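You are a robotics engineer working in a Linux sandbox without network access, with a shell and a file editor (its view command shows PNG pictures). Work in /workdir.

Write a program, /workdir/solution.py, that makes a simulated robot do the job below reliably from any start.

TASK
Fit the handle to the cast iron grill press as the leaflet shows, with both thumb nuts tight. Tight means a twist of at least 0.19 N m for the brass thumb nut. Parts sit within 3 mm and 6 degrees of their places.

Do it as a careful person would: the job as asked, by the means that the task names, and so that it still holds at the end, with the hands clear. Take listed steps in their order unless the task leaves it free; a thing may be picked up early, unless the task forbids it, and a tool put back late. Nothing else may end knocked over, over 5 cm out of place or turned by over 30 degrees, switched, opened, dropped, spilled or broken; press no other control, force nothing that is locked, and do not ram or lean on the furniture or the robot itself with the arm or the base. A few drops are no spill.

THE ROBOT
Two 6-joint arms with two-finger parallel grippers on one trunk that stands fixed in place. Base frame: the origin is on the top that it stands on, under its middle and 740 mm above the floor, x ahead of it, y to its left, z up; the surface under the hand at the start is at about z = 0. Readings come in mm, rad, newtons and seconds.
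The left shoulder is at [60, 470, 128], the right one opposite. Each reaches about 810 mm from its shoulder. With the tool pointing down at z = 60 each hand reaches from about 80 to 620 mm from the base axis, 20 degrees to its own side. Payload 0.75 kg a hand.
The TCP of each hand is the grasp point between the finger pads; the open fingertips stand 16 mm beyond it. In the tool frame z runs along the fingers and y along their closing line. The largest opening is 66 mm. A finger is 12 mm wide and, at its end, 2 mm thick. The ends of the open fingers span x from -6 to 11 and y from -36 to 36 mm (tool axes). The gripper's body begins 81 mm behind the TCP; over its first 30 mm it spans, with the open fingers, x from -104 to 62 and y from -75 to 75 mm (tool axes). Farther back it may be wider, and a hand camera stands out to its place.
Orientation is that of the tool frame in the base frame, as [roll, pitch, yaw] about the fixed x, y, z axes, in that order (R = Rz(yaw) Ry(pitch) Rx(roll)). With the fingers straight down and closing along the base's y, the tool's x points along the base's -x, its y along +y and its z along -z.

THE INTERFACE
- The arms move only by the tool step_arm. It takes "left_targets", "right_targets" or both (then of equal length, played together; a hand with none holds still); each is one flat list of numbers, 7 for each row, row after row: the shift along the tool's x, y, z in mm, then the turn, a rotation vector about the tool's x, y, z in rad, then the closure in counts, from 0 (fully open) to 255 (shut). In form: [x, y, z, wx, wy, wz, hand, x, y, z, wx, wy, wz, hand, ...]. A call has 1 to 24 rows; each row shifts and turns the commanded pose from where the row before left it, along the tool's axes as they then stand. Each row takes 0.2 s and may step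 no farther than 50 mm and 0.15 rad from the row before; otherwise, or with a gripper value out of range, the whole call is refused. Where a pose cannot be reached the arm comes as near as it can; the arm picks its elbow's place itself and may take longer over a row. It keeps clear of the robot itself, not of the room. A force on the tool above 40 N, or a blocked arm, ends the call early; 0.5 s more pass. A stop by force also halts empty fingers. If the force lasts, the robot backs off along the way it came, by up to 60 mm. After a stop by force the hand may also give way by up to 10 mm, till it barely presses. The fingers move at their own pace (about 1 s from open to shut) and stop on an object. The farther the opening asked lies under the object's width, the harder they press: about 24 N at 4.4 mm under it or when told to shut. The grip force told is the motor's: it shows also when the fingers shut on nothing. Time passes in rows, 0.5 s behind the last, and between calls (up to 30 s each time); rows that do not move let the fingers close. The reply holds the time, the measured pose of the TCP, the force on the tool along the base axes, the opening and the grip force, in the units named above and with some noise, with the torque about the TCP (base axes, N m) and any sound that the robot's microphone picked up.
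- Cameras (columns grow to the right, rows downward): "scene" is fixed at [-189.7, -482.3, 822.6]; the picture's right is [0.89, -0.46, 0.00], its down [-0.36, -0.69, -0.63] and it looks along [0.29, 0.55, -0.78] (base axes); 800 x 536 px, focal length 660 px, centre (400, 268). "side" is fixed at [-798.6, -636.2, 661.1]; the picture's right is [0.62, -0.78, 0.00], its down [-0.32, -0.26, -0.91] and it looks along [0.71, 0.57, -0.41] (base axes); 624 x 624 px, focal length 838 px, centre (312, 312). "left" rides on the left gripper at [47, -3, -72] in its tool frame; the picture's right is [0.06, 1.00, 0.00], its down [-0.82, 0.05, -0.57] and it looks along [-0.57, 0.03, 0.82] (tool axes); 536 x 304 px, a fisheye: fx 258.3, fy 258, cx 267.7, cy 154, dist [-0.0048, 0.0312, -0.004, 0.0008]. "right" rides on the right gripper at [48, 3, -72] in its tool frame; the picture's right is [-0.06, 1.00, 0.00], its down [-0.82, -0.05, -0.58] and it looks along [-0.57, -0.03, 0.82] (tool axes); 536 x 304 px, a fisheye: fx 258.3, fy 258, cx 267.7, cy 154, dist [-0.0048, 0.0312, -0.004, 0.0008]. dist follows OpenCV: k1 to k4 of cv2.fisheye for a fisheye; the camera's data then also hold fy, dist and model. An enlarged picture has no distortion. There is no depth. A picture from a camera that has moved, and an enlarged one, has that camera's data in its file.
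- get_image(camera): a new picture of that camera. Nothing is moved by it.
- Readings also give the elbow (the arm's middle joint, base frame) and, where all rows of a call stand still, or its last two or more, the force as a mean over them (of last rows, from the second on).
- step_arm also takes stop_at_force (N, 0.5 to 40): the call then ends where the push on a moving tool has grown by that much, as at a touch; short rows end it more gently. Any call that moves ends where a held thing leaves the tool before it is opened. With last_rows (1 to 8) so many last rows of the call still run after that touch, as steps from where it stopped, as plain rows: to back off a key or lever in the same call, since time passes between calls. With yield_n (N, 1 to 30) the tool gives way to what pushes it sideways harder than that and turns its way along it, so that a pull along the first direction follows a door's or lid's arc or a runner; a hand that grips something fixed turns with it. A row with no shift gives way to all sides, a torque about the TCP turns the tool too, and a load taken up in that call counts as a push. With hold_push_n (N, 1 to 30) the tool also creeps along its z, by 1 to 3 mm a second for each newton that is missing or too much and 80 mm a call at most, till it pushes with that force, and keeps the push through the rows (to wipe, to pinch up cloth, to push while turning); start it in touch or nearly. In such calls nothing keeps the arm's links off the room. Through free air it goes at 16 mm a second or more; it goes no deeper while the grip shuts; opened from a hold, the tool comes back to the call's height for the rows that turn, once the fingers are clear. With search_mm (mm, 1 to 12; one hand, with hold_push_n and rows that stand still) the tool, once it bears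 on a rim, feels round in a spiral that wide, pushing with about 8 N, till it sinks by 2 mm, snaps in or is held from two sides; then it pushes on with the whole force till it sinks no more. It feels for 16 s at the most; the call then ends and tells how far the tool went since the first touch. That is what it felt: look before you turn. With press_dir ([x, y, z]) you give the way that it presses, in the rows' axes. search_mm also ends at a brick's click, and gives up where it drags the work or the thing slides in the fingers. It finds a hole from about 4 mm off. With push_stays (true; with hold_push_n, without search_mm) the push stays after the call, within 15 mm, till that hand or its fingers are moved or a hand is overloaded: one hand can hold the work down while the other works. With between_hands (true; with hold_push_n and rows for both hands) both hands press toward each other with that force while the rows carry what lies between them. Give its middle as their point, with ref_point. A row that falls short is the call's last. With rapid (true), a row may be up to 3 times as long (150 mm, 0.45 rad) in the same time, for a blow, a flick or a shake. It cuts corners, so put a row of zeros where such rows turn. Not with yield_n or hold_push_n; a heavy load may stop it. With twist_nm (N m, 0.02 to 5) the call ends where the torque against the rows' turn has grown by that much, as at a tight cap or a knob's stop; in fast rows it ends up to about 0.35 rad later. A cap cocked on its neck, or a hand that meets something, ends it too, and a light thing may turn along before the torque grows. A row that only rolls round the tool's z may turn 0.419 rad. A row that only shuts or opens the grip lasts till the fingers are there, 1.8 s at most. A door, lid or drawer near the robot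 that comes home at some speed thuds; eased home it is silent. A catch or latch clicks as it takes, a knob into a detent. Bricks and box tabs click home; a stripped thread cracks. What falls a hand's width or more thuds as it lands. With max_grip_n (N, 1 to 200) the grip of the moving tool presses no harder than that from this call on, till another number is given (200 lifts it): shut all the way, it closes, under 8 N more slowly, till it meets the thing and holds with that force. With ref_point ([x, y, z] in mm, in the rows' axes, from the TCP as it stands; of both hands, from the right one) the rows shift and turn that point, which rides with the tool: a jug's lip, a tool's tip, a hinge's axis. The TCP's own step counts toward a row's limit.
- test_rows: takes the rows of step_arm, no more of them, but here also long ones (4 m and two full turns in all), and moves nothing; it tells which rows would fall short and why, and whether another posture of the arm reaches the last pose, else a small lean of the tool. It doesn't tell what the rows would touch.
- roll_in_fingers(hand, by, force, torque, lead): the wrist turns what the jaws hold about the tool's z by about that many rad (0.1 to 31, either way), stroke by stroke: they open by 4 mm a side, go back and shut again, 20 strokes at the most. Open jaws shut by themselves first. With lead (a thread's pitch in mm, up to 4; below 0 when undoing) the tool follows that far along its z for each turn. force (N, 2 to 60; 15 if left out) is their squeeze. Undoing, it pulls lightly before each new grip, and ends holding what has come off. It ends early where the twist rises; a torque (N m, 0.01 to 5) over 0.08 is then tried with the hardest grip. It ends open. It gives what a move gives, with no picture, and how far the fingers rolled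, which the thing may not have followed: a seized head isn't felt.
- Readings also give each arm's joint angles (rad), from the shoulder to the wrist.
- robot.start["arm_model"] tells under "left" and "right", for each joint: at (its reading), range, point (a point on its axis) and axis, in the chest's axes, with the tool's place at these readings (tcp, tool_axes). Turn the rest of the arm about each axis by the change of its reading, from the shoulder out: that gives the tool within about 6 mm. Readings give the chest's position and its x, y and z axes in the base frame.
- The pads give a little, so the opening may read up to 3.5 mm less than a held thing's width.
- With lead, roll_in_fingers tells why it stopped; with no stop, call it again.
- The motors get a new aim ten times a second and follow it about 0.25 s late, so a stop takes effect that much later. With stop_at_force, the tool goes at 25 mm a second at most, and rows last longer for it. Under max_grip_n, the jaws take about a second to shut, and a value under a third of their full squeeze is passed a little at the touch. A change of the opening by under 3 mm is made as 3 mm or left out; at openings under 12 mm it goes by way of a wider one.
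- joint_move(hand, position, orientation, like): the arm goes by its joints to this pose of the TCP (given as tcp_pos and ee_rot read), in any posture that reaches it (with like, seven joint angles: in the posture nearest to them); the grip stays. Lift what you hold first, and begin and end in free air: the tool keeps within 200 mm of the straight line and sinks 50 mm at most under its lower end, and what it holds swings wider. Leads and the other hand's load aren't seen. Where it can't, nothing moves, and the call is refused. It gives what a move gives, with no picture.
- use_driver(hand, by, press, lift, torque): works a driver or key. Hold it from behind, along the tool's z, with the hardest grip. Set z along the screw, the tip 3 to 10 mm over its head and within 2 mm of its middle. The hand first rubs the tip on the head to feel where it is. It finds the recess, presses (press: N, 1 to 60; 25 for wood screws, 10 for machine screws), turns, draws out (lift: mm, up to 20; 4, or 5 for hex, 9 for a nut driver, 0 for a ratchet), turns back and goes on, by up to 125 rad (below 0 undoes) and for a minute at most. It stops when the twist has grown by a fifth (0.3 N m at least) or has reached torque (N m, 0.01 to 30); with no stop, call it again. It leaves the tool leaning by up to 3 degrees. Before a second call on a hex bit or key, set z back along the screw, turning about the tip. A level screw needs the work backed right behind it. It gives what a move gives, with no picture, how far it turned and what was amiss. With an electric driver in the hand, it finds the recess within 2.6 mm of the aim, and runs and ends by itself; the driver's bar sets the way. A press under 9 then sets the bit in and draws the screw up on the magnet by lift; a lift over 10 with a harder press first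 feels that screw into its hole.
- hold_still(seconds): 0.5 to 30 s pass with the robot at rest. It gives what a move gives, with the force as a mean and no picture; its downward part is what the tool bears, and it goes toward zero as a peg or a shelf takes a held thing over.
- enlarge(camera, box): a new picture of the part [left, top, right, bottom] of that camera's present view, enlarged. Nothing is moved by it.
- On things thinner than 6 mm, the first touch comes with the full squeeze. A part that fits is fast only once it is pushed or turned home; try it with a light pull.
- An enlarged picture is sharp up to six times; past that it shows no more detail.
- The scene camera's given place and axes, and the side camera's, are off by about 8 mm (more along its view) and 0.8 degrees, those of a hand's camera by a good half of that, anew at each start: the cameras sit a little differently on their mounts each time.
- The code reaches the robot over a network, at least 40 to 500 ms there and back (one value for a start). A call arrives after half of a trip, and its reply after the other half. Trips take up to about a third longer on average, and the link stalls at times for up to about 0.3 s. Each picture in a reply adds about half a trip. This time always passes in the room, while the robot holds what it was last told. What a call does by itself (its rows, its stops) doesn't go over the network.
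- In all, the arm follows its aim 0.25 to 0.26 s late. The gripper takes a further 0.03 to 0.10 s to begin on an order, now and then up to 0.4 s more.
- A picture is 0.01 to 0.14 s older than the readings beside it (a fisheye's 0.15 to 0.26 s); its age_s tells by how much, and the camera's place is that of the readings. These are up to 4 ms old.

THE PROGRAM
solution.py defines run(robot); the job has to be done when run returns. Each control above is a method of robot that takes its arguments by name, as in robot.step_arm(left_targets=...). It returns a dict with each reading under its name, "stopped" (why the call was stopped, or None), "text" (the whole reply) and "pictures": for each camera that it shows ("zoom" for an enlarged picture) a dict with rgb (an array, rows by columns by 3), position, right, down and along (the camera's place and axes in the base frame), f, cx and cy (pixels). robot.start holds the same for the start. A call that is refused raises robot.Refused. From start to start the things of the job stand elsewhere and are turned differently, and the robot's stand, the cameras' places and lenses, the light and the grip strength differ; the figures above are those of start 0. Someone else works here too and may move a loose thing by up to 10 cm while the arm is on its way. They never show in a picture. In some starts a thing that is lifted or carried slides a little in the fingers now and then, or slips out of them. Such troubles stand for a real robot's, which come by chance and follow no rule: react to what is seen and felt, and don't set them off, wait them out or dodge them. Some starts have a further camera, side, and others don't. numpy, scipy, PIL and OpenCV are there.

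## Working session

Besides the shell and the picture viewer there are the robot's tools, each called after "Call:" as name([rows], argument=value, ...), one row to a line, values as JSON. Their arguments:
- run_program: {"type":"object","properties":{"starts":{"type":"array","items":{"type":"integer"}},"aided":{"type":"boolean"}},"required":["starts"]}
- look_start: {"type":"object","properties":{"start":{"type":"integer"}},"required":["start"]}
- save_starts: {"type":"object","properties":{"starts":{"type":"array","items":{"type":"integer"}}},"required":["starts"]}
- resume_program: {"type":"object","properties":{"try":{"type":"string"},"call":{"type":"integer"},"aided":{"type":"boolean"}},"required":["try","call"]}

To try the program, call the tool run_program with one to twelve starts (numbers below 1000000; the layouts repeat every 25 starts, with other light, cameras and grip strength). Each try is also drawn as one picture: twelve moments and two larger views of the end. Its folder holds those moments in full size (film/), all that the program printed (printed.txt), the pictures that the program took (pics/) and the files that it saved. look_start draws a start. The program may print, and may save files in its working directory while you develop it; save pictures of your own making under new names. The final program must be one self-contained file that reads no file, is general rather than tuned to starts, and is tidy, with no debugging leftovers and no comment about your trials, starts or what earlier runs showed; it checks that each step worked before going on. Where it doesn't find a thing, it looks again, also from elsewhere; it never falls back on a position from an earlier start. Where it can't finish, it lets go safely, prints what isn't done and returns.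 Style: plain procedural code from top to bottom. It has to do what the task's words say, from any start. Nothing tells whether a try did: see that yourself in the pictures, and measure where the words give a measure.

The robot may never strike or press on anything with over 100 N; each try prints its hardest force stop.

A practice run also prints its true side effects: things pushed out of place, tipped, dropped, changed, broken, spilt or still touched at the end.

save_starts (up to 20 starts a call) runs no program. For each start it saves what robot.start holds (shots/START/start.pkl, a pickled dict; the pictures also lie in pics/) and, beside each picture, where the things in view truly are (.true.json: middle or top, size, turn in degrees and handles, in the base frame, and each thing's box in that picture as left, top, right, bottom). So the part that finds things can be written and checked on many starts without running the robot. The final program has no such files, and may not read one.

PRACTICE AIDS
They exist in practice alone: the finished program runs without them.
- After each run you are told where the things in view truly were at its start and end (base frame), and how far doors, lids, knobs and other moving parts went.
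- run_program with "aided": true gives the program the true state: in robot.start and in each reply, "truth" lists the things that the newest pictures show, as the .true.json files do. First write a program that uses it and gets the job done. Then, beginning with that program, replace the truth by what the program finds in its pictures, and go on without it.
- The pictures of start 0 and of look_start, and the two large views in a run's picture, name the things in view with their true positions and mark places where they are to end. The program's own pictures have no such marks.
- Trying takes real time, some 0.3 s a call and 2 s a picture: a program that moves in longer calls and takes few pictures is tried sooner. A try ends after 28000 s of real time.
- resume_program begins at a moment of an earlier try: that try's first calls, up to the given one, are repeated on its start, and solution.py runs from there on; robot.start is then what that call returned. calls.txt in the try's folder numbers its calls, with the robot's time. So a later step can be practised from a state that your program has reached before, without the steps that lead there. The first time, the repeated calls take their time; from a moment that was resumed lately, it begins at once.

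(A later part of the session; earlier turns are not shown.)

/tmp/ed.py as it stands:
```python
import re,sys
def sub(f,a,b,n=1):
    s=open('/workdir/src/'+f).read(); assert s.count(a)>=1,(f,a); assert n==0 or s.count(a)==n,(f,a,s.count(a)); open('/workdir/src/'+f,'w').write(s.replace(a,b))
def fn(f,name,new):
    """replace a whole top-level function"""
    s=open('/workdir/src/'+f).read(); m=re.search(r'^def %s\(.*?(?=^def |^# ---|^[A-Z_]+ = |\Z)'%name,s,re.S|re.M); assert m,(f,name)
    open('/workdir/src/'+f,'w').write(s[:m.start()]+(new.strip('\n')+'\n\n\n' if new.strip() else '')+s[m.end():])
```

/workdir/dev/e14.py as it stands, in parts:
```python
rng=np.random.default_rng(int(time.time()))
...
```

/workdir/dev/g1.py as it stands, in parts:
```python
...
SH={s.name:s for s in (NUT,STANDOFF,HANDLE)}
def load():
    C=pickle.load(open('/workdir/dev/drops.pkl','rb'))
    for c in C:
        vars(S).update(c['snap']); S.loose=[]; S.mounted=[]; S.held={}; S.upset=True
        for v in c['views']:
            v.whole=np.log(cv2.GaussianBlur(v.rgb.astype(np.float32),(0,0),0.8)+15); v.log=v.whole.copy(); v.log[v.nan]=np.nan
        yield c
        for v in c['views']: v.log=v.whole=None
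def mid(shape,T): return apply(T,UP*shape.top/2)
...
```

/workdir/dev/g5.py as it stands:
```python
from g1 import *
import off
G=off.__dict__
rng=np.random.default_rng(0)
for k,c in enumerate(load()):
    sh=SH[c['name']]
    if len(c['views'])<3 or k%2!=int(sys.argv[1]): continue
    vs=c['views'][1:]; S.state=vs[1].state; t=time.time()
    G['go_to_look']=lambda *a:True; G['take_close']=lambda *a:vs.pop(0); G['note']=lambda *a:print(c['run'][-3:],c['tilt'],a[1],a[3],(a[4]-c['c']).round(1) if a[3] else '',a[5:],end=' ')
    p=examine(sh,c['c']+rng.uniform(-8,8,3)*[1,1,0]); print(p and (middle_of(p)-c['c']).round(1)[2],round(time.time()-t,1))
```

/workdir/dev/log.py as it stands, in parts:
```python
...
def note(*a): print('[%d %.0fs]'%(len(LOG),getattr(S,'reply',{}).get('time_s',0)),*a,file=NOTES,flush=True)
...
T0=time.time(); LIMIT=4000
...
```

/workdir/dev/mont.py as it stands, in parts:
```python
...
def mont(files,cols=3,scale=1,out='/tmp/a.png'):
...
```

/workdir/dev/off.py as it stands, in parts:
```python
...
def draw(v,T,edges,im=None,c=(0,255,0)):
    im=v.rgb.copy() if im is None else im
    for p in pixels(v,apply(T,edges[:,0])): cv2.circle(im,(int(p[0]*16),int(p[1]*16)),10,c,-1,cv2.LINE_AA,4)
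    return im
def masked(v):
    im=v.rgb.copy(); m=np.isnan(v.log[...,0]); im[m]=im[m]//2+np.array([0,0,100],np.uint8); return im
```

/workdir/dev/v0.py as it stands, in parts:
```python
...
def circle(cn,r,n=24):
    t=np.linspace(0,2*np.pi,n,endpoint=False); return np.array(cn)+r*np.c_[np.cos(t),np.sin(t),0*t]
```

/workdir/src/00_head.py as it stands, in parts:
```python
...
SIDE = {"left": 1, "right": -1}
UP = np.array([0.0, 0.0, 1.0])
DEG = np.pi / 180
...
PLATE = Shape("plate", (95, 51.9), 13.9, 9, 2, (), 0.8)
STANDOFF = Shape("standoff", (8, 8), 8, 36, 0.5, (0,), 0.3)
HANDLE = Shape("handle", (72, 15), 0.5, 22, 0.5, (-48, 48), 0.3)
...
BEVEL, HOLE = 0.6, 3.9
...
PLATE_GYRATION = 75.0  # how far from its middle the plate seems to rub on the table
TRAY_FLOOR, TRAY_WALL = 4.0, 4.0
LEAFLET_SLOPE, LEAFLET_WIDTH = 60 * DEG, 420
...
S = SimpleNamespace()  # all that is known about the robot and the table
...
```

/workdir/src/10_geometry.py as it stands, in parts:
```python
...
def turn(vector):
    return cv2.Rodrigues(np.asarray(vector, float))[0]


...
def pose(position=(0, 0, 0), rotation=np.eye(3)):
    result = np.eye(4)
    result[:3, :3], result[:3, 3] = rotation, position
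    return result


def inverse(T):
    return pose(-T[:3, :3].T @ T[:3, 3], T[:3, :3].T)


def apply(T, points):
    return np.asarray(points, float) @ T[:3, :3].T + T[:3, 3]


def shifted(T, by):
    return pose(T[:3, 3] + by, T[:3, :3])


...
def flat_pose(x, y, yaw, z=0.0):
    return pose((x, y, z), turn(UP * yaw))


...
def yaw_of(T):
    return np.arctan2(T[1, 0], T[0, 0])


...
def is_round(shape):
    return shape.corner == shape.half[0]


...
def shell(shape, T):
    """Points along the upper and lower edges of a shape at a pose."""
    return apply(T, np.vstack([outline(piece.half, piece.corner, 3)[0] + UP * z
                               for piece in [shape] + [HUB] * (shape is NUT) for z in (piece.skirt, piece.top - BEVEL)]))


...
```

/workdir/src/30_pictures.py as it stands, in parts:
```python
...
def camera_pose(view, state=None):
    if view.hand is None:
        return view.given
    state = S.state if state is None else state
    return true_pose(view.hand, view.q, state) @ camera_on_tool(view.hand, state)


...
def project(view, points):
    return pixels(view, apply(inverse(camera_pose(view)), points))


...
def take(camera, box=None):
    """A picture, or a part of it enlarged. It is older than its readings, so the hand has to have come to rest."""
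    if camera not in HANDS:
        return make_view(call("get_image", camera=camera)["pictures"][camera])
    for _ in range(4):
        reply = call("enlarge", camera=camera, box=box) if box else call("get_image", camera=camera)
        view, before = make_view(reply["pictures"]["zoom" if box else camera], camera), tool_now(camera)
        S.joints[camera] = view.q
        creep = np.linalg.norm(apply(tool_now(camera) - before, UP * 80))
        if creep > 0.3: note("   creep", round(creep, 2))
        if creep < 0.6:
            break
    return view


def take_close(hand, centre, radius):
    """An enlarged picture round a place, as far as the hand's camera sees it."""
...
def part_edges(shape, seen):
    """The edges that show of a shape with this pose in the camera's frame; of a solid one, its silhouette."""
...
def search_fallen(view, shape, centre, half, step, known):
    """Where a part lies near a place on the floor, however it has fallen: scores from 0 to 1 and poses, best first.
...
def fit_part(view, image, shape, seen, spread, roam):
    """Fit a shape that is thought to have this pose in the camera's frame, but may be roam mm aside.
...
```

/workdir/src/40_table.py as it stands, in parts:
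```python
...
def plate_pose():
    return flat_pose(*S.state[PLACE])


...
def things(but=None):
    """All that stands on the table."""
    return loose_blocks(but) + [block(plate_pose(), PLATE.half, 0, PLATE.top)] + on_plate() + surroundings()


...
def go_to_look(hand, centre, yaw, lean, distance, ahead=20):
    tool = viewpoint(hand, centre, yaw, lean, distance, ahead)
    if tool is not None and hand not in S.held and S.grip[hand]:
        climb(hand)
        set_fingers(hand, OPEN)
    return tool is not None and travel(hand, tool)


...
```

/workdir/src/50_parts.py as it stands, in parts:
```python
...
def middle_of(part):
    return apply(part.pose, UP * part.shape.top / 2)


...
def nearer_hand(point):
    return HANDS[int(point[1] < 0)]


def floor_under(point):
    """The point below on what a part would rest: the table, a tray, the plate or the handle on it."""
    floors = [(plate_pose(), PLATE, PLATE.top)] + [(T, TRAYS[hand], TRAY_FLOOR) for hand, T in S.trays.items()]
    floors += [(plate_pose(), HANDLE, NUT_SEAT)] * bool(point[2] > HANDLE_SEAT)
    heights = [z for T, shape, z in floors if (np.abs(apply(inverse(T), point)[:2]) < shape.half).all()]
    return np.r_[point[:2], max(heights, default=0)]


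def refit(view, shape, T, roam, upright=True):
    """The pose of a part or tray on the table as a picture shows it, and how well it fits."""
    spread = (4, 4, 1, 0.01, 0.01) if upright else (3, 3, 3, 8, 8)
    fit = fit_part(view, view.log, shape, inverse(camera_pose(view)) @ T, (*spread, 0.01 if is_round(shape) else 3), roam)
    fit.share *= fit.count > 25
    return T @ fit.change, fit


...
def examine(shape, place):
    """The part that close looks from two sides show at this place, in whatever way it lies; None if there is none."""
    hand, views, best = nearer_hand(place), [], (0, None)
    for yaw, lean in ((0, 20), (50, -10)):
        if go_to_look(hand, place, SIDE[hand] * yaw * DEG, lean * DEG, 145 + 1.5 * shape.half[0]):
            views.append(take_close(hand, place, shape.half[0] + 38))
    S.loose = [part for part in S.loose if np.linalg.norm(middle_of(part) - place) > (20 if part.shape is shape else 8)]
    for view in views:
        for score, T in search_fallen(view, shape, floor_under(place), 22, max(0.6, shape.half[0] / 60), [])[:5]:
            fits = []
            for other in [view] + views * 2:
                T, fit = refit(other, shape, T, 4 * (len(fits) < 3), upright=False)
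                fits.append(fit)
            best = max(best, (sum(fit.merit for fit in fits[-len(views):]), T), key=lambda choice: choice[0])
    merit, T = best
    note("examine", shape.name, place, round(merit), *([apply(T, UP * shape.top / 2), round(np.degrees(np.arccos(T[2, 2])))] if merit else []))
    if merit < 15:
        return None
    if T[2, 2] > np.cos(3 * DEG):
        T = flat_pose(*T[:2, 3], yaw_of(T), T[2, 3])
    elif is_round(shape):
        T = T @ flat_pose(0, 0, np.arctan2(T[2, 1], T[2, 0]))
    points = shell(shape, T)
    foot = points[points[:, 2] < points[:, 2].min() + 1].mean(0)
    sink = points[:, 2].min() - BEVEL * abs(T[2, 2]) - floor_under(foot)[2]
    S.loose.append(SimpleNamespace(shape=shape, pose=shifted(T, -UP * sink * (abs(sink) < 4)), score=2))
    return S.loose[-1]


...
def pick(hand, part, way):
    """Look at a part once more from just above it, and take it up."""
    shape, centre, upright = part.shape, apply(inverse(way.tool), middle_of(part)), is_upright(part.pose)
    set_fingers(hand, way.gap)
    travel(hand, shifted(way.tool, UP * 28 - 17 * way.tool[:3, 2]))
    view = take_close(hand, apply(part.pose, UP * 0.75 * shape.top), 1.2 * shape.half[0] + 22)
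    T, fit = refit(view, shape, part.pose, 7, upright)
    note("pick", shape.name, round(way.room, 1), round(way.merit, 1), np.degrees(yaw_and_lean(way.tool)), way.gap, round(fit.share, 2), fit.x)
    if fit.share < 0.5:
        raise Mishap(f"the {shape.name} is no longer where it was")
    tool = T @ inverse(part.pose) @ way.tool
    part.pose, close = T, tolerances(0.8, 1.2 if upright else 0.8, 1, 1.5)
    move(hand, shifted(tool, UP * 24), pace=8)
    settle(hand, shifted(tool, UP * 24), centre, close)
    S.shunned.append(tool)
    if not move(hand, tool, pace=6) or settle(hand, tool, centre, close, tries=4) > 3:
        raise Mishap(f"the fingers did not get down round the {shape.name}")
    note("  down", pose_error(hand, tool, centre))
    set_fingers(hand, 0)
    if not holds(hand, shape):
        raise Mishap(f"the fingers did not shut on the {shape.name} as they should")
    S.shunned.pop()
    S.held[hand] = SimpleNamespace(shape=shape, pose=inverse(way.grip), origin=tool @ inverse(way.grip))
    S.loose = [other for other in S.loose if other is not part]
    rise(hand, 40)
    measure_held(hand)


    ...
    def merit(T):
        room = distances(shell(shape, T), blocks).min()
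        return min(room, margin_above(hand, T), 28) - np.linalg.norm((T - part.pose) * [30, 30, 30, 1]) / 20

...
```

```bash
cd /workdir && cp -r src src_v3 && python3 - <<'E'
import sys; sys.path.insert(0,'dev')
from ed import *
sub('00_head.py','TRAY_FLOOR, TRAY_WALL = 4.0, 4.0','PLATE_FACE, TRAY_FLOOR, TRAY_WALL = 12.0, 4.0, 4.0')
sub('40_table.py','PLATE.half, 0, PLATE.top)]','PLATE.half, 0, PLATE_FACE)]')
sub('50_parts.py','(plate_pose(), PLATE, PLATE.top)','(plate_pose(), PLATE, PLATE_FACE)')
sub('50_parts.py','np.cos(3 * DEG)','np.cos((3 if shape is HANDLE else 8) * DEG)')
sub('30_pictures.py','creep < 0.6','creep < 0.8')
E
(timeout 500 python3 dev/g5.py 0 > /tmp/a0 2>&1 &); timeout 500 python3 dev/g5.py 1 > /tmp/a1 2>&1; sleep 5; cat /tmp/a0 /tmp/a1 | cut -c1-120
```

```text
302 0.0 nut 202 [ 0.3 -3.9 -0.8] (0,) -0.4 6.0
302 52.0 standoff 207 [ 1.7 -3.8 -0.2] (51,) 0.4 6.1
303 90.0 nut 125 [ 0.1 -1.3 -0.8] (90,) 0.7 5.8
304 0.0 nut 154 [-5.3 -0.7 -0.7] (5,) -0.4 5.8
304 90.0 standoff 40 [-1.7  0.  -0.9] (91,) 0.1 6.3
306 90.0 standoff 195 [ 1.8  3.7 -1.6] (90,) -0.0 7.3
307 180.0 nut 278 [ 1.7 -0.8 -0.5] (180,) -0.5 6.7
307 60.0 standoff 0  () None 7.2
308 0.0 nut 0  () None 1.9
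308 5.0 handle 494 [ 3.9  0.4 -1.7] (5,) 0.4 11.6
311 0.0 nut 0  () None 1.8
311 0.0 handle 491 [ 2.8  1.8 -0.4] (2,) 0.1 12.6
314 0.0 standoff 190 [-0.4  2.1 -0.5] (3,) 0.1 4.6
314 26.0 handle 548 [ 0.3  1.3 -0.5] (27,) -0.0 10.7
315 90.0 nut 113 [ 1.8  1.4 -1. ] (91,) 0.8 6.5
317 0.0 nut 0  () None 1.7
319 0.0 nut 202 [ 1.6  1.9 -0.6] (3,) -0.4 4.8
322 0.0 nut 215 [ 0.9  1.4 -0.8] (1,) -0.4 4.7
322 90.0 standoff 64 [ 0.4  1.7 -1.5] (90,) -0.1 4.6
302 90.0 nut 170 [ 1.5 -4.6 -0.2] (90,) 0.7 6.6
302 64.0 standoff 110 [ 3.8 -4.4  0. ] (64,) -0.0 5.5
303 0.0 nut 178 [-0.2 -1.5 -1.2] (0,) -0.4 5.2
304 90.0 nut 176 [-6.2 -0.4 -0.5] (90,) 0.7 6.1
304 90.0 standoff 115 [-3.9 -0.3  0.1] (90,) -0.1 4.5
306 0.0 nut 189 [ 2.6  2.3 -0.3] (1,) -0.4 5.0
307 0.0 nut 156 [ 1.2 -1.4 -0. ] (4,) -0.4 6.2
307 14.0 nut 102 [ 2.  -2.6 -0.6] (8,) -1.4 5.8
308 0.0 nut 192 [ 0.3 -0.7 -0.8] (0,) -0.4 5.8
308 0.0 standoff 198 [ 3.3  1.2 -1.6] (0,) 0.1 5.8
311 0.0 nut 167 [ 4.5  2.2 -0.7] (7,) -0.4 6.0
311 90.0 standoff 84 [ 2.9  2.1 -0.1] (91,) 0.0 5.8
314 180.0 nut 300 [ 1.9  2.2 -0.7] (180,) -0.4 5.6
314 115.0 standoff 123 [ 0.3  1.2 -0.6] (65,) 0.7 6.1
315 180.0 nut 306 [ 1.9  0.6 -1.4] (180,) -0.4 6.5
315 0.0 standoff 180 [-1.1  3.7  0.2] (0,) 0.1 6.9
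317 180.0 nut 257 [ 3.7 -1.  -1.6] (180,) -0.4 5.7
317 0.0 standoff 185 [-0.6 -0.2  0.4] (1,) 0.1 6.2
319 90.0 standoff 88 [ 3.7  3.1 -2.4] (86,) 1.0 6.3
322 180.0 nut 298 [ 1.7  2.2 -1.5] (180,) -0.5 5.6
```

```bash
cd /workdir && cat > dev/g6.py <<'E'
from g1 import *
ims=[]
for k,c in enumerate(load()):
    if (c['run'][-3:],c['tilt']) in (('307',60),('308',0),('311',0),('317',0)) and len(c['views'])==3 and (c['name']=='nut' or c['tilt']):
        print(c['run'],c['name'],c['c'])
        for v in c['views'][1:]:
            S.state=v.state; im=masked(v); uv=project(v,c['c'][None])[0]; cv2.circle(im,tuple(int(x) for x in np.clip(uv,-999,999)),4,(0,255,0),1); ims.append(cv2.resize(im,(300,300)))
mont(ims,4,1)
E
python3 dev/g6.py; cat dev/mont.py
```

```text
024_start307 standoff [ 53. 191.  15.]
024_start308 nut [ 139. -225.   12.]
024_start308 nut [ 160. -114.   20.]
024_start311 nut [ 176. -244.   12.]
024_start311 nut [ 179. -243.   12.]
024_start317 nut [ 298. -213.   12.]
import sys,glob
from PIL import Image,ImageDraw
def mont(files,cols=3,scale=1,out='/tmp/a.png'):
    ims=[Image.open(f).convert('RGB') if isinstance(f,str) else Image.fromarray(f) for f in files]
    w=int(max(i.size[0] for i in ims)*scale);h=int(max(i.size[1] for i in ims)*scale)
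    W=Image.new('RGB',(w*min(cols,len(ims)),h*((len(ims)+cols-1)//cols)))
    for k,i in enumerate(ims):
        i=i.resize((int(i.size[0]*scale),int(i.size[1]*scale)),Image.LANCZOS)
        if isinstance(files[k],str): ImageDraw.Draw(i).text((3,3),files[k].split('/')[-1],fill=(0,255,0))
        W.paste(i,((k%cols)*w,(k//cols)*h))
    W.save(out)
if __name__=='__main__':
    mont(sys.argv[3:],int(sys.argv[1]),float(sys.argv[2]))
```

View /tmp/a.png

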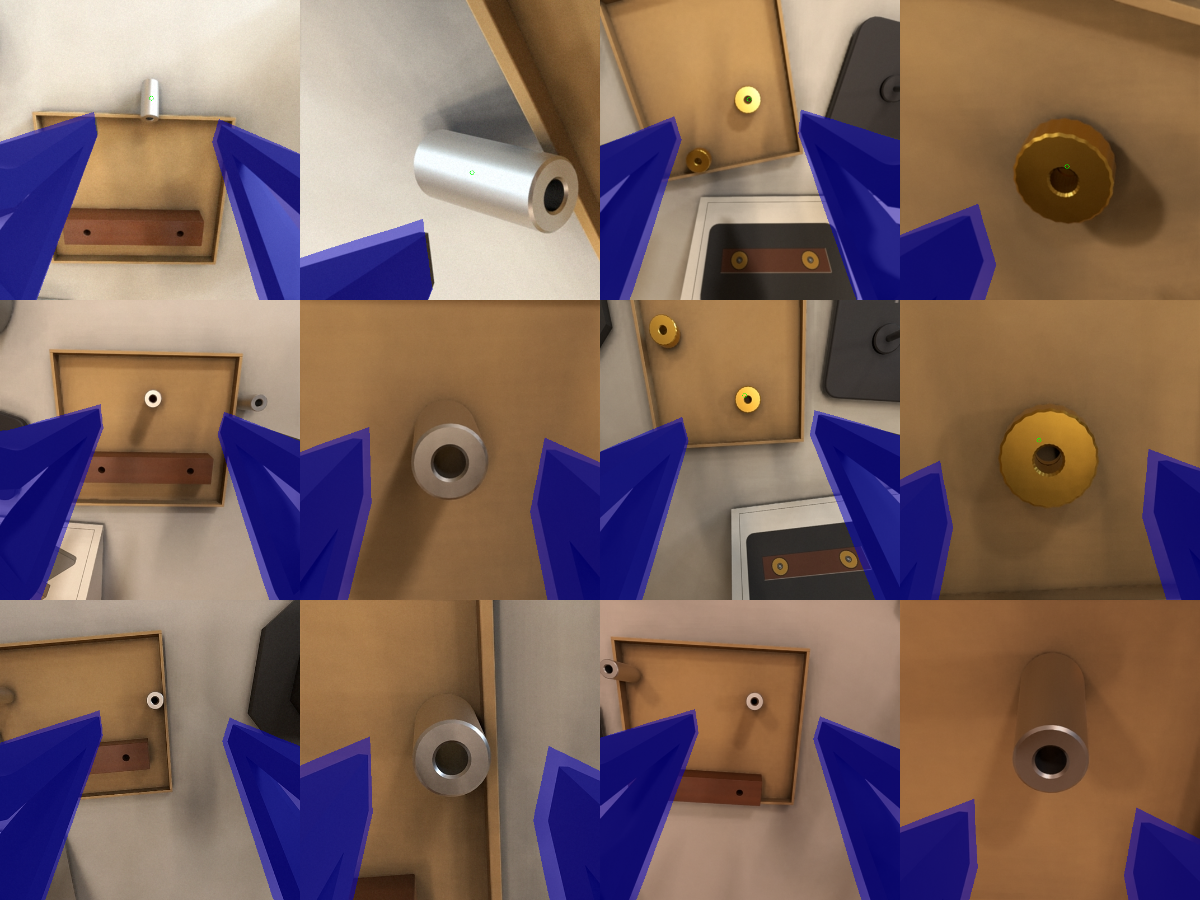

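```bash
cd /workdir && cat > dev/g7.py <<'E'
from g1 import *
ims=[]
for k,c in enumerate(load()):
    if (c['run'][-3:],c['tilt']) in (('307',60),('304',90),('322',90)) and len(c['views'])==3 and c['name']=='standoff':
        views=c['views'][1:]; S.state=views[1].state; shape=STANDOFF; place=c['c']
        print(c['run'],place)
        best=None
        for view in views:
          for score,T in search_fallen(view, shape, floor_under(place), 22, 0.6, [])[:5]:
            fits=[]; T0=T
            for other in [view]+views*2:
                T,fit=refit(other,shape,T,4*(len(fits)<3),upright=False); fits.append(fit)
            print(round(score,2),(mid(shape,T0)-place).round(),round(np.degrees(np.arccos(T0[2,2]))),'->',(mid(shape,T)-place).round(),round(np.degrees(np.arccos(T[2,2]))),[(round(f.share,2),int(f.count)) for f in fits[-2:]])
            m=sum(f.count for f in fits[-2:])
            if best is None or m>best[0]: best=m,T
        for v in views:
            seen=inverse(camera_pose(v))@best[1]; ims.append(cv2.resize(draw(v,seen,part_edges(shape,seen)),(300,300)))
mont(ims,4,1)
E
python3 dev/g7.py
```

```text
024_start304 [225.  78.   8.]
0.52 [-5. -1. -0.] 90 -> [-4. -0.  0.] 90 [(np.float64(0.84), 72), (np.float64(0.9), 77)]
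0.52 [-3. -1. -0.] 90 -> [-4. -0.  0.] 90 [(np.float64(0.83), 71), (np.float64(0.91), 78)]
0.43 [-5. -1. -0.] 90 -> [-1. -0. -3.] 80 [(np.float64(0.5), 43), (np.float64(0.0), 25)]
0.41 [-4. -1. -0.] 90 -> [-4. -0.  0.] 90 [(np.float64(0.85), 73), (np.float64(0.9), 77)]
0.32 [-5.  1.  8.] 58 -> [-5.  1. 10.] 62 [(np.float64(0.45), 75), (np.float64(0.0), 17)]
0.71 [-3.  0. -0.] 90 -> [-4. -0.  0.] 90 [(np.float64(0.84), 72), (np.float64(0.9), 77)]
0.62 [-4. -1. -0.] 90 -> [-4. -0. -3.] 87 [(np.float64(0.57), 49), (np.float64(0.38), 33)]
0.54 [-10.   0.  -0.] 90 -> [-7. -1. -0.] 79 [(np.float64(0.56), 48), (np.float64(0.3), 26)]
0.43 [-8. -1. -0.] 90 -> [-7. -1. -2.] 82 [(np.float64(0.52), 45), (np.float64(0.0), 20)]
0.35 [-5. -1. -0.] 90 -> [-1. -0. -4.] 81 [(np.float64(0.56), 48), (np.float64(0.0), 24)]
024_start304 [166. 214.   8.]
0.6 [ 1. -1. -0.] 90 -> [ 3. -2.  1.] 94 [(np.float64(0.64), 56), (np.float64(0.35), 30)]
0.51 [ 1. -1. -0.] 90 -> [-2.  0. -1.] 91 [(np.float64(0.74), 64), (np.float64(0.65), 56)]
0.44 [ 0. -1. -0.] 90 -> [-3. -1. -4.] 93 [(np.float64(0.44), 38), (np.float64(0.37), 32)]
0.42 [-7.  0. -0.] 90 -> [-7.  1. -0.] 92 [(np.float64(0.69), 59), (np.float64(0.45), 39)]
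0.38 [-3. -1. -0.] 90 -> [-1. -1. -2.] 96 [(np.float64(0.49), 83), (np.float64(0.25), 42)]
0.57 [-2.  0. -0.] 90 -> [ 2. -1. -0.] 92 [(np.float64(0.77), 68), (np.float64(0.33), 28)]
0.49 [ 5. -2. -0.] 90 -> [ 2. -2.  1.] 93 [(np.float64(0.69), 61), (np.float64(0.35), 30)]
0.44 [-2.  0. -0.] 90 -> [-2.  0. -1.] 91 [(np.float64(0.72), 62), (np.float64(0.65), 56)]
0.43 [ 0. -1. -0.] 90 -> [-2. -1. -5.] 86 [(np.float64(0.42), 36), (np.float64(0.35), 30)]
0.3 [ 0. -1. -0.] 90 -> [-2. -1. -3.] 90 [(np.float64(0.55), 47), (np.float64(0.33), 28)]
024_start307 [ 53. 191.  15.]
0.64 [ 2. -2.  1.] 58 -> [ 1. -6. -6.] 65 [(np.float64(0.66), 106), (np.float64(0.33), 51)]
0.61 [-1. -2. -7.] 90 -> [-0.  1.  0.] 98 [(np.float64(0.59), 52), (np.float64(0.24), 37)]
0.5 [ 2. -1.  1.] 58 -> [ 1. -6. -5.] 63 [(np.float64(0.67), 108), (np.float64(0.3), 46)]
0.49 [-1.  1. -7.] 90 -> [ -6.  -1. -13.] 82 [(np.float64(0.0), 22), (np.float64(0.25), 41)]
0.48 [-1.  0. -7.] 90 -> [  1.  -1. -15.] 76 [(np.float64(0.49), 82), (np.float64(0.26), 40)]
0.56 [ 6. -3.  1.] 58 -> [ 1. -5. -5.] 62 [(np.float64(0.68), 109), (np.float64(0.3), 46)]
0.52 [ -1. -10.  -7.] 90 -> [ -1. -10.  -7.] 90 [(np.float64(0.45), 40), (np.float64(0.49), 42)]
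0.51 [ 1. -9. -7.] 90 -> [ 3. -6. -6.] 70 [(np.float64(0.43), 73), (np.float64(0.3), 49)]
0.49 [6. 1. 1.] 58 -> [ 1. -6. -5.] 63 [(np.float64(0.69), 111), (np.float64(0.3), 46)]
0.46 [ 5. -3. -7.] 90 -> [ -0. -10. -12.] 84 [(np.float64(0.34), 30), (np.float64(0.0), 23)]
024_start322 [85. 53.  8.]
0.64 [ 1.  4. -0.] 90 -> [ 0.  2. -2.] 90 [(np.float64(0.77), 68), (np.float64(0.69), 61)]
0.54 [-1.  1. -0.] 90 -> [-2. -1.  1.] 94 [(np.float64(0.51), 45), (np.float64(0.31), 27)]
0.48 [ 1.  2. -0.] 90 -> [ 1.  1. -1.] 90 [(np.float64(0.49), 43), (np.float64(0.32), 28)]
0.46 [ 1.  2. -0.] 90 -> [ 1.  3. -1.] 89 [(np.float64(0.83), 73), (np.float64(0.52), 46)]
0.38 [ 1.  2. -0.] 90 -> [ 1.  3. -5.] 86 [(np.float64(0.51), 44), (np.float64(0.3), 26)]
0.67 [ 1.  3. -0.] 90 -> [ 0.  2. -1.] 90 [(np.float64(0.76), 67), (np.float64(0.7), 62)]
0.62 [-1.  1. -0.] 90 -> [ 0.  2. -1.] 90 [(np.float64(0.78), 69), (np.float64(0.69), 61)]
0.49 [-1.  1. -0.] 90 -> [2. 1. 4.] 79 [(np.float64(0.43), 37), (np.float64(0.38), 33)]
0.47 [ 1.  2. -0.] 90 -> [-0.  2. -6.] 90 [(np.float64(0.64), 56), (np.float64(0.38), 33)]
0.35 [-1.  1.  8.] 58 -> [-0.  2. -2.] 55 [(np.float64(0.44), 68), (np.float64(0.39), 62)]
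```

View /tmp/a.png

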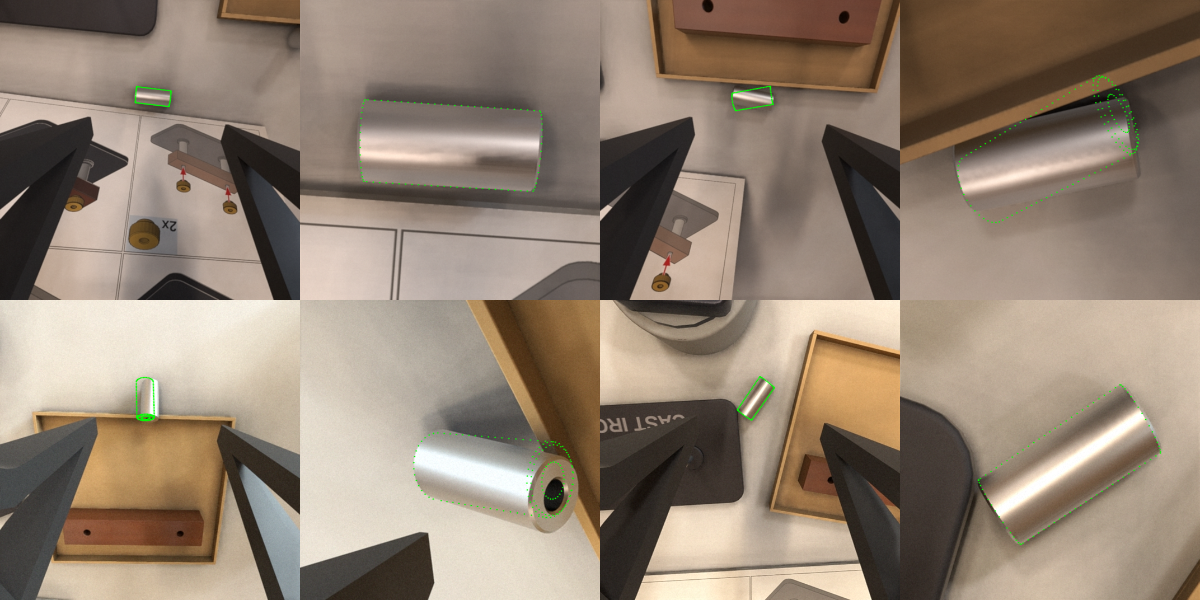

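```bash
cd /workdir && cat > dev/g8.py <<'E'
from g1 import *
ims=[]; rng=np.random.default_rng(1)
for k,c in enumerate(load()):
    if (c['run'][-3:],c['tilt']) in (('307',60),('304',90)) and len(c['views'])==3 and c['name']=='standoff' and c['c'][0]<200:
        views=c['views'][1:]; S.state=views[1].state; shape=STANDOFF; place=c['c']
        print(c['run'],place); res=[]; t=time.time()
        hyp=[T for view in views for score,T in search_fallen(view, shape, floor_under(place), 22, 0.6, [])[:3]]
        for T0 in hyp*8:
            T=T0@pose(UP*18)@pose(rng.normal(0,2,3),turn(rng.normal(0,5*DEG,3)*[1,1,0]))@pose(-UP*18); fits=[]
            for other in views*2:
                T,fit=refit(other,shape,T,0,upright=False); fits.append(fit)
            res.append((sum(f.merit for f in fits[-2:]),T,[(round(float(f.share),2),int(f.count)) for f in fits[-2:]]))
        res.sort(key=lambda r:-r[0]); print(time.time()-t)
        for m,T,f in res[:8]: print(round(m),(mid(shape,T)-place).round(),T[:3,2],f)
        for v in views:
            seen=inverse(camera_pose(v))@res[0][1]; ims.append(cv2.resize(draw(v,seen,part_edges(shape,seen)),(300,300)))
mont(ims,4,1)
E
python3 dev/g8.py
```

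```text
024_start304 [166. 214.   8.]
3.849607467651367
55 [-2.  0. -1.] [0.13 0.99 0.01] [(0.77, 68), (0.68, 57)]
48 [-2.  0. -1.] [0.12 0.99 0.01] [(0.74, 64), (0.68, 57)]
47 [-2.  0. -1.] [0.12 0.99 0.02] [(0.73, 63), (0.69, 58)]
47 [-2.  0. -1.] [0.12 0.99 0.02] [(0.73, 63), (0.69, 58)]
45 [-2.  0. -1.] [0.12 0.99 0.02] [(0.73, 63), (0.68, 57)]
45 [-2.  0. -1.] [0.12 0.99 0.01] [(0.73, 63), (0.68, 57)]
42 [-2. -0. -1.] [-0.13 -0.99 -0.01] [(0.74, 64), (0.65, 56)]
42 [-2.  0. -1.] [0.12 0.99 0.02] [(0.72, 63), (0.68, 57)]
024_start307 [ 53. 191.  15.]
4.015549182891846
4 [ 2. -3. -2.] [0.83 0.1  0.55] [(0.81, 128), (0.39, 58)]
-2 [ 2. -3. -2.] [0.83 0.1  0.55] [(0.81, 129), (0.38, 57)]
-4 [ 2. -3. -1.] [0.83 0.1  0.55] [(0.78, 127), (0.39, 58)]
-12 [ 2. -3. -1.] [0.83 0.1  0.55] [(0.8, 128), (0.36, 54)]
-24 [ 2. -3. -1.] [0.83 0.1  0.54] [(0.79, 127), (0.33, 50)]
-59 [ -1. -10.  -8.] [ 0.77 -0.64  0.02] [(0.47, 41), (0.47, 40)]
-68 [  1.  -8. -12.] [ 0.84 -0.52  0.14] [(0.47, 41), (0.42, 35)]
-71 [ 3. -4. -1.] [ 0.72 -0.7  -0.05] [(0.42, 37), (0.45, 39)]
```

View /tmp/a.png

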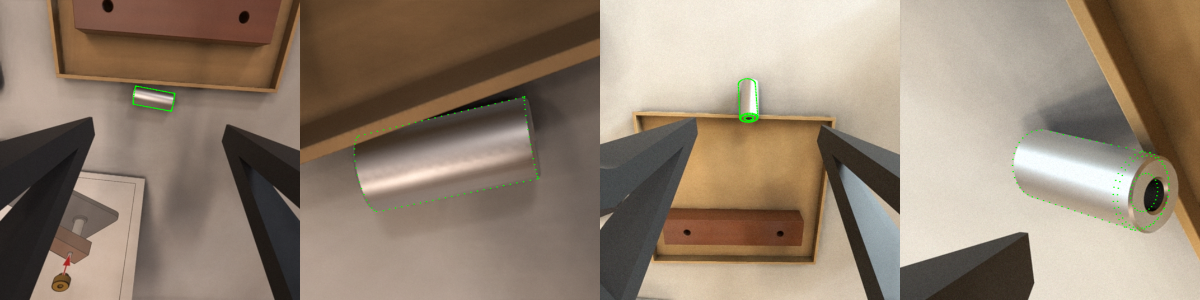

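```bash
cd /workdir && cat > dev/g8.py <<'E'
from g1 import *
ims=[]; rng=np.random.default_rng(1)
for k,c in enumerate(load()):
    if (c['run'][-3:],c['tilt']) in (('307',60),('304',90),('319',90),('307',14)) and len(c['views'])==3 and c['c'][0]<200:
        views=c['views'][1:]; S.state=views[1].state; shape=SH[c['name']]; place=c['c']
        print(c['run'],place); t=time.time()
        def tryit(T,roam):
            fits=[]
            for other in views*2:
                T,fit=refit(other,shape,T,roam*(len(fits)<2),upright=False); fits.append(fit)
            return sum(f.merit for f in fits[-2:]),T,[(round(float(f.share),2),int(f.count)) for f in fits[-2:]]
        res=[tryit(T,r) for view in views for score,T in search_fallen(view, shape, floor_under(place), 22, 0.6, [])[:5] for r in (0,4)]
        best=max(res,key=lambda r:r[0]); print('start',round(best[0]),best[2])
        for i in range(40):
            m=pose(UP*shape.top/2); T=best[1]@m@pose(rng.normal(0,1.5,3),turn(rng.normal(0,5*DEG,3)*[1,1,0]))@inverse(m)
            r=tryit(T,0)
            if r[0]>best[0]: best=r; print(i,round(r[0]),(mid(shape,r[1])-place).round(1),r[1][:3,2],r[2])
        print(time.time()-t)
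        for v in views:
            seen=inverse(camera_pose(v))@best[1]; ims.append(cv2.resize(draw(v,seen,part_edges(shape,seen)),(300,300)))
mont(ims,4,1)
E
python3 dev/g8.py
```

```text
024_start304 [141. -99.  23.]
start 178 [(0.87, 75), (0.83, 175)]
2 178 [-6.2 -0.4 -0.3] [-0.76  0.65  0.  ] [(0.91, 78), (0.81, 171)]
3 187 [-6.2 -0.4 -0.4] [-0.76  0.65  0.  ] [(0.9, 76), (0.84, 174)]
25 190 [-6.2 -0.4 -0.4] [-0.76  0.65  0.  ] [(0.89, 75), (0.85, 176)]
39 191 [-6.2 -0.4 -0.4] [-0.76  0.65  0.  ] [(0.91, 78), (0.84, 176)]
8.188453197479248
024_start304 [166. 214.   8.]
start 47 [(0.73, 63), (0.69, 58)]
0 48 [-1.7  0.1 -0.8] [0.12 0.99 0.02] [(0.72, 62), (0.7, 59)]
6 48 [-1.7  0.1 -0.8] [0.12 0.99 0.01] [(0.74, 64), (0.68, 57)]
12 50 [-1.6  0.1 -0.9] [0.12 0.99 0.01] [(0.74, 64), (0.69, 58)]
7.147743225097656
024_start307 [ 186. -153.    9.]
start 126 [(0.72, 87), (0.92, 104)]
4.853612899780273
024_start307 [ 53. 191.  15.]
start -5 [(0.76, 121), (0.42, 63)]
0 5 [ 2.5 -3.2 -1.1] [0.83 0.1  0.54] [(0.77, 122), (0.44, 66)]
5 69 [ 3.8 -3.1 -0.3] [0.86 0.02 0.51] [(0.5, 80), (0.88, 136)]
35 80 [ 3.8 -3.1 -0.3] [0.86 0.02 0.51] [(0.52, 83), (0.89, 138)]
4.937167167663574
024_start319 [104. 162.  12.]
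start 91 [(0.95, 84), (0.63, 106)]
0 93 [ 3.7  3.1 -2.4] [ 0.47 -0.88  0.06] [(0.94, 83), (0.64, 109)]
39 116 [ 3.8  3.2 -2. ] [ 0.45 -0.89  0.  ] [(0.65, 56), (0.85, 144)]
5.017171621322632
```

View /tmp/a.png

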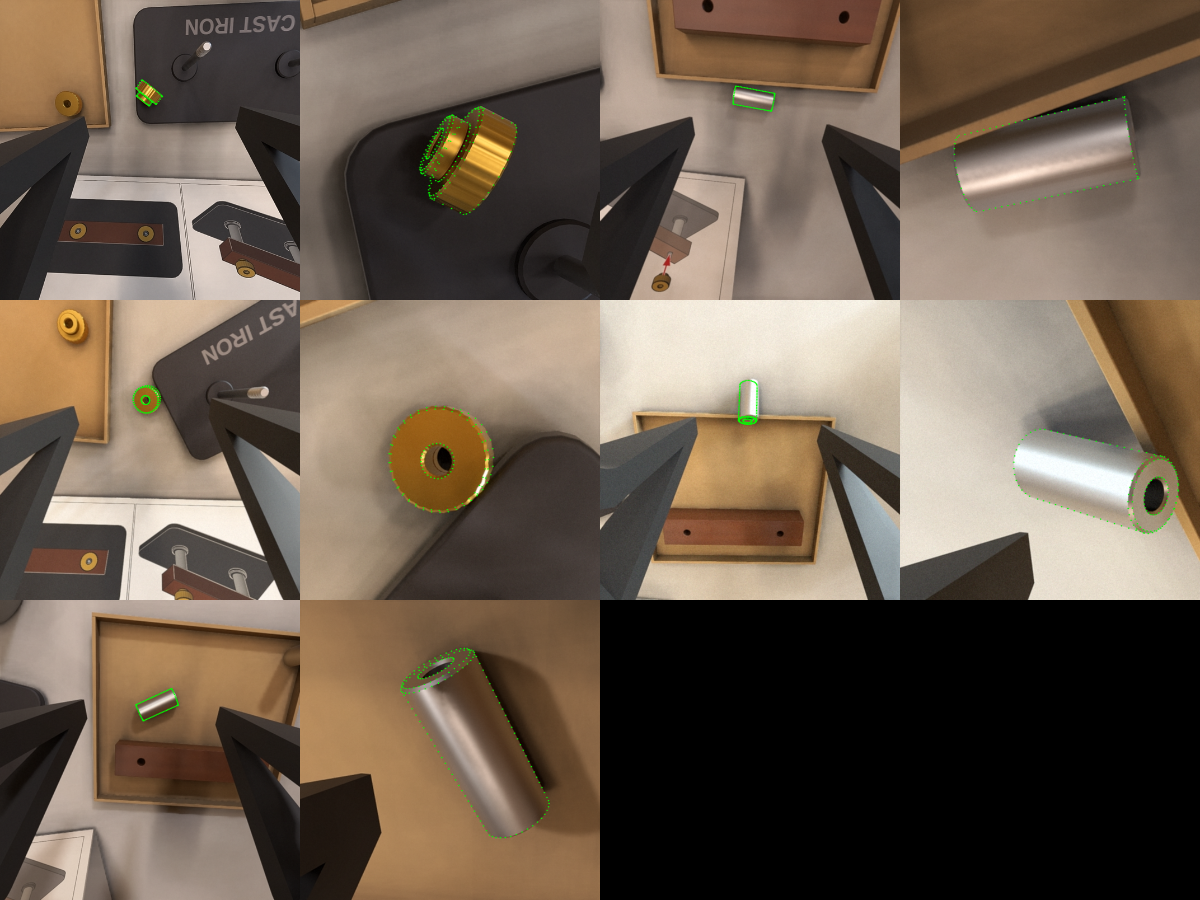

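```bash
cd /workdir && python3 - <<'E'
import sys; sys.path.insert(0,'dev')
from ed import *
fn('50_parts.py','refit','''
def refit(view, shape, T, roam, tilt=0):
    """The pose of a part or tray on the table as a picture shows it, and how well it fits. It may tilt by some degrees."""
    spread = (3, 3, 3, tilt, tilt) if tilt else (4, 4, 1, 0.01, 0.01)
    fit = fit_part(view, view.log, shape, inverse(camera_pose(view)) @ T, (*spread, 0.01 if is_round(shape) else 3), roam)
    fit.share *= fit.count > 25
    return T @ fit.change, fit
''')
fn('50_parts.py','examine','''
def fit_fallen(views, shape, place):
    """The pose near a place at which a part fits these pictures best, in whatever way it lies; and the merit."""
    def fitted(T, order, roam):
        merits = []
        for view in order + views:
            T, fit = refit(view, shape, T, roam * (len(merits) < len(order)), tilt=8)
            merits.append(fit.merit)
        return SimpleNamespace(pose=T, merit=sum(merits[len(order):]))

    fits = [fitted(T, [view] + views, roam) for view in views for roam in (0, 4)
            for _, T in search_fallen(view, shape, floor_under(place), 22, max(0.6, shape.half[0] / 60), [])[:4]]
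    middle = pose(UP * shape.top / 2)
    for shake in np.random.default_rng(0).normal(size=(30 * bool(fits), 2, 3)):
        best = max(fits, key=lambda fit: fit.merit).pose
        fits.append(fitted(best @ middle @ pose(1.5 * shake[0], turn(5 * DEG * shake[1])) @ inverse(middle), views, 0))
    return max(fits, key=lambda fit: fit.merit, default=SimpleNamespace(pose=np.eye(4), merit=0))


def examine(shape, place):
    """The part that close looks from two sides show at this place, in whatever way it lies; None if there is none."""
    hand, views, swing = nearer_hand(place), [], (0, 25, -25)[len(S.sought) % 3]
    for yaw, lean in ((swing, 20), (swing + 50, -10)):
        if go_to_look(hand, place, SIDE[hand] * yaw * DEG, lean * DEG, 145 + 1.5 * shape.half[0]):
            views.append(take_close(hand, place, shape.half[0] + 38))
    S.loose = [part for part in S.loose if np.linalg.norm(middle_of(part) - place) > (20 if part.shape is shape else 8)]
    fit = fit_fallen(views, shape, place)
    T = fit.pose
    note("examine", shape.name, place, round(fit.merit), apply(T, UP * shape.top / 2), round(np.degrees(np.arccos(T[2, 2]))))
    if fit.merit < 25:
        return None
    if T[2, 2] > np.cos((3 if shape is HANDLE else 8) * DEG):
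        T = flat_pose(*T[:2, 3], yaw_of(T), T[2, 3])
    elif is_round(shape):
        T = T @ flat_pose(0, 0, np.arctan2(T[2, 1], T[2, 0]))
    points = shell(shape, T)
    foot = points[points[:, 2] < points[:, 2].min() + 1].mean(0)
    sink = points[:, 2].min() - BEVEL * abs(T[2, 2]) - floor_under(foot)[2]
    S.loose.append(SimpleNamespace(shape=shape, pose=shifted(T, -UP * sink * (abs(sink) < 4)), score=2))
    return S.loose[-1]
''')
sub('50_parts.py','T, fit = refit(view, shape, part.pose, 7, upright)','T, fit = refit(view, shape, part.pose, 7, 0 if upright else 2)')
E
sed -i 's/S.upset=True/S.sought=[]/' dev/g1.py
(timeout 550 python3 dev/g5.py 0 > /tmp/a0 2>&1 &); timeout 550 python3 dev/g5.py 1 > /tmp/a1 2>&1; sleep 8; cat /tmp/a0 /tmp/a1 | cut -c1-120
```

```text
302 90.0 nut 175 [ 1.5 -4.7 -0.2] (90,) 0.7 6.7
302 64.0 standoff 132 [ 3.8 -4.4 -0. ] (64,) -0.0 5.8
303 0.0 nut 182 [-0.2 -1.5 -1.3] (0,) -0.4 5.6
304 90.0 nut 272 [-6.1 -0.4 -0.2] (90,) 0.7 5.7
304 90.0 standoff 122 [-3.9 -0.2  0.1] (90,) -0.1 5.3
306 0.0 nut 196 [ 2.5  2.3 -0.1] (1,) -0.4 5.2
307 0.0 nut 168 [ 1.2 -1.5 -0.1] (4,) -0.4 5.2
307 14.0 nut 117 [ 1.4 -2.1 -0.7] (12,) -0.0 5.3
308 0.0 nut 195 [ 0.2 -0.6 -0.6] (0,) -0.4 5.2
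308 0.0 standoff 215 [ 3.6  1.  -1.5] (1,) 0.1 5.0
311 0.0 nut 172 [ 4.5  1.9 -0.8] (6,) -0.4 5.1
311 90.0 standoff 130 [ 2.9  2.1 -0.1] (90,) 0.0 5.0
314 180.0 nut 306 [ 1.9  2.2 -0.7] (180,) -0.4 5.0
314 115.0 standoff 126 [ 0.3  1.2 -0.6] (65,) 0.7 5.1
315 180.0 nut 334 [ 1.9  0.6 -1.3] (180,) -0.4 5.1
315 0.0 standoff 198 [-1.1  3.7  0.2] (0,) 0.1 4.7
317 180.0 nut 262 [ 3.7 -0.9 -1.6] (180,) -0.4 4.8
317 0.0 standoff 190 [-0.6 -0.1  0.4] (1,) 0.1 4.9
319 90.0 standoff 97 [ 3.7  3.1 -2.4] (86,) 1.0 5.3
322 180.0 nut 343 [ 1.7  2.2 -1.5] (180,) -0.5 5.6
```

```bash
sleep 20; cat /tmp/a0 | cut -c1-120; ps aux | grep g5 | head -3
```

```text
302 0.0 nut 202 [ 0.3 -3.9 -0.8] (0,) -0.4 8.6
302 52.0 standoff 218 [ 1.7 -3.8 -0.2] (51,) 0.4 6.3
303 90.0 nut 128 [ 0.  -1.3 -0.9] (90,) 0.7 5.4
304 0.0 nut 164 [-5.6 -0.3 -1.2] (6,) -0.4 5.6
304 90.0 standoff 52 [-1.7  0.1 -0.8] (89,) 0.1 5.4
306 90.0 standoff 202 [ 1.8  3.7 -1.6] (90,) -0.0 5.6
307 180.0 nut 304 [ 1.6 -0.8 -0.5] (180,) -0.5 5.4
307 60.0 standoff 105 [ 3.9 -3.  -0.2] (60,) 0.9 5.6
308 0.0 nut 0  (0,) None 2.2
308 5.0 handle 544 [ 3.9  0.4 -1.7] (5,) 0.4 13.1
311 0.0 nut 0  (0,) None 2.4
311 0.0 handle 527 [2.8 1.4 1. ] (2,) 0.1 13.0
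314 0.0 standoff 194 [-0.4  2.1 -0.5] (3,) 0.1 4.9
314 26.0 handle 550 [ 0.3  1.3 -0.5] (27,) -0.0 12.2
315 90.0 nut 116 [ 1.8  1.4 -0.9] (91,) 0.8 5.0
317 0.0 nut 0  (0,) None 2.7
319 0.0 nut 206 [ 1.6  1.9 -0.6] (3,) -0.4 5.2
322 0.0 nut 210 [ 0.8  1.5 -0.8] (0,) -0.4 5.3
322 90.0 standoff 66 [ 0.4  1.7 -1.5] (90,) -0.1 5.5
agent    28726  0.0  0.0   4320  2664 ?        S    18:58   0:00 grep g5
```

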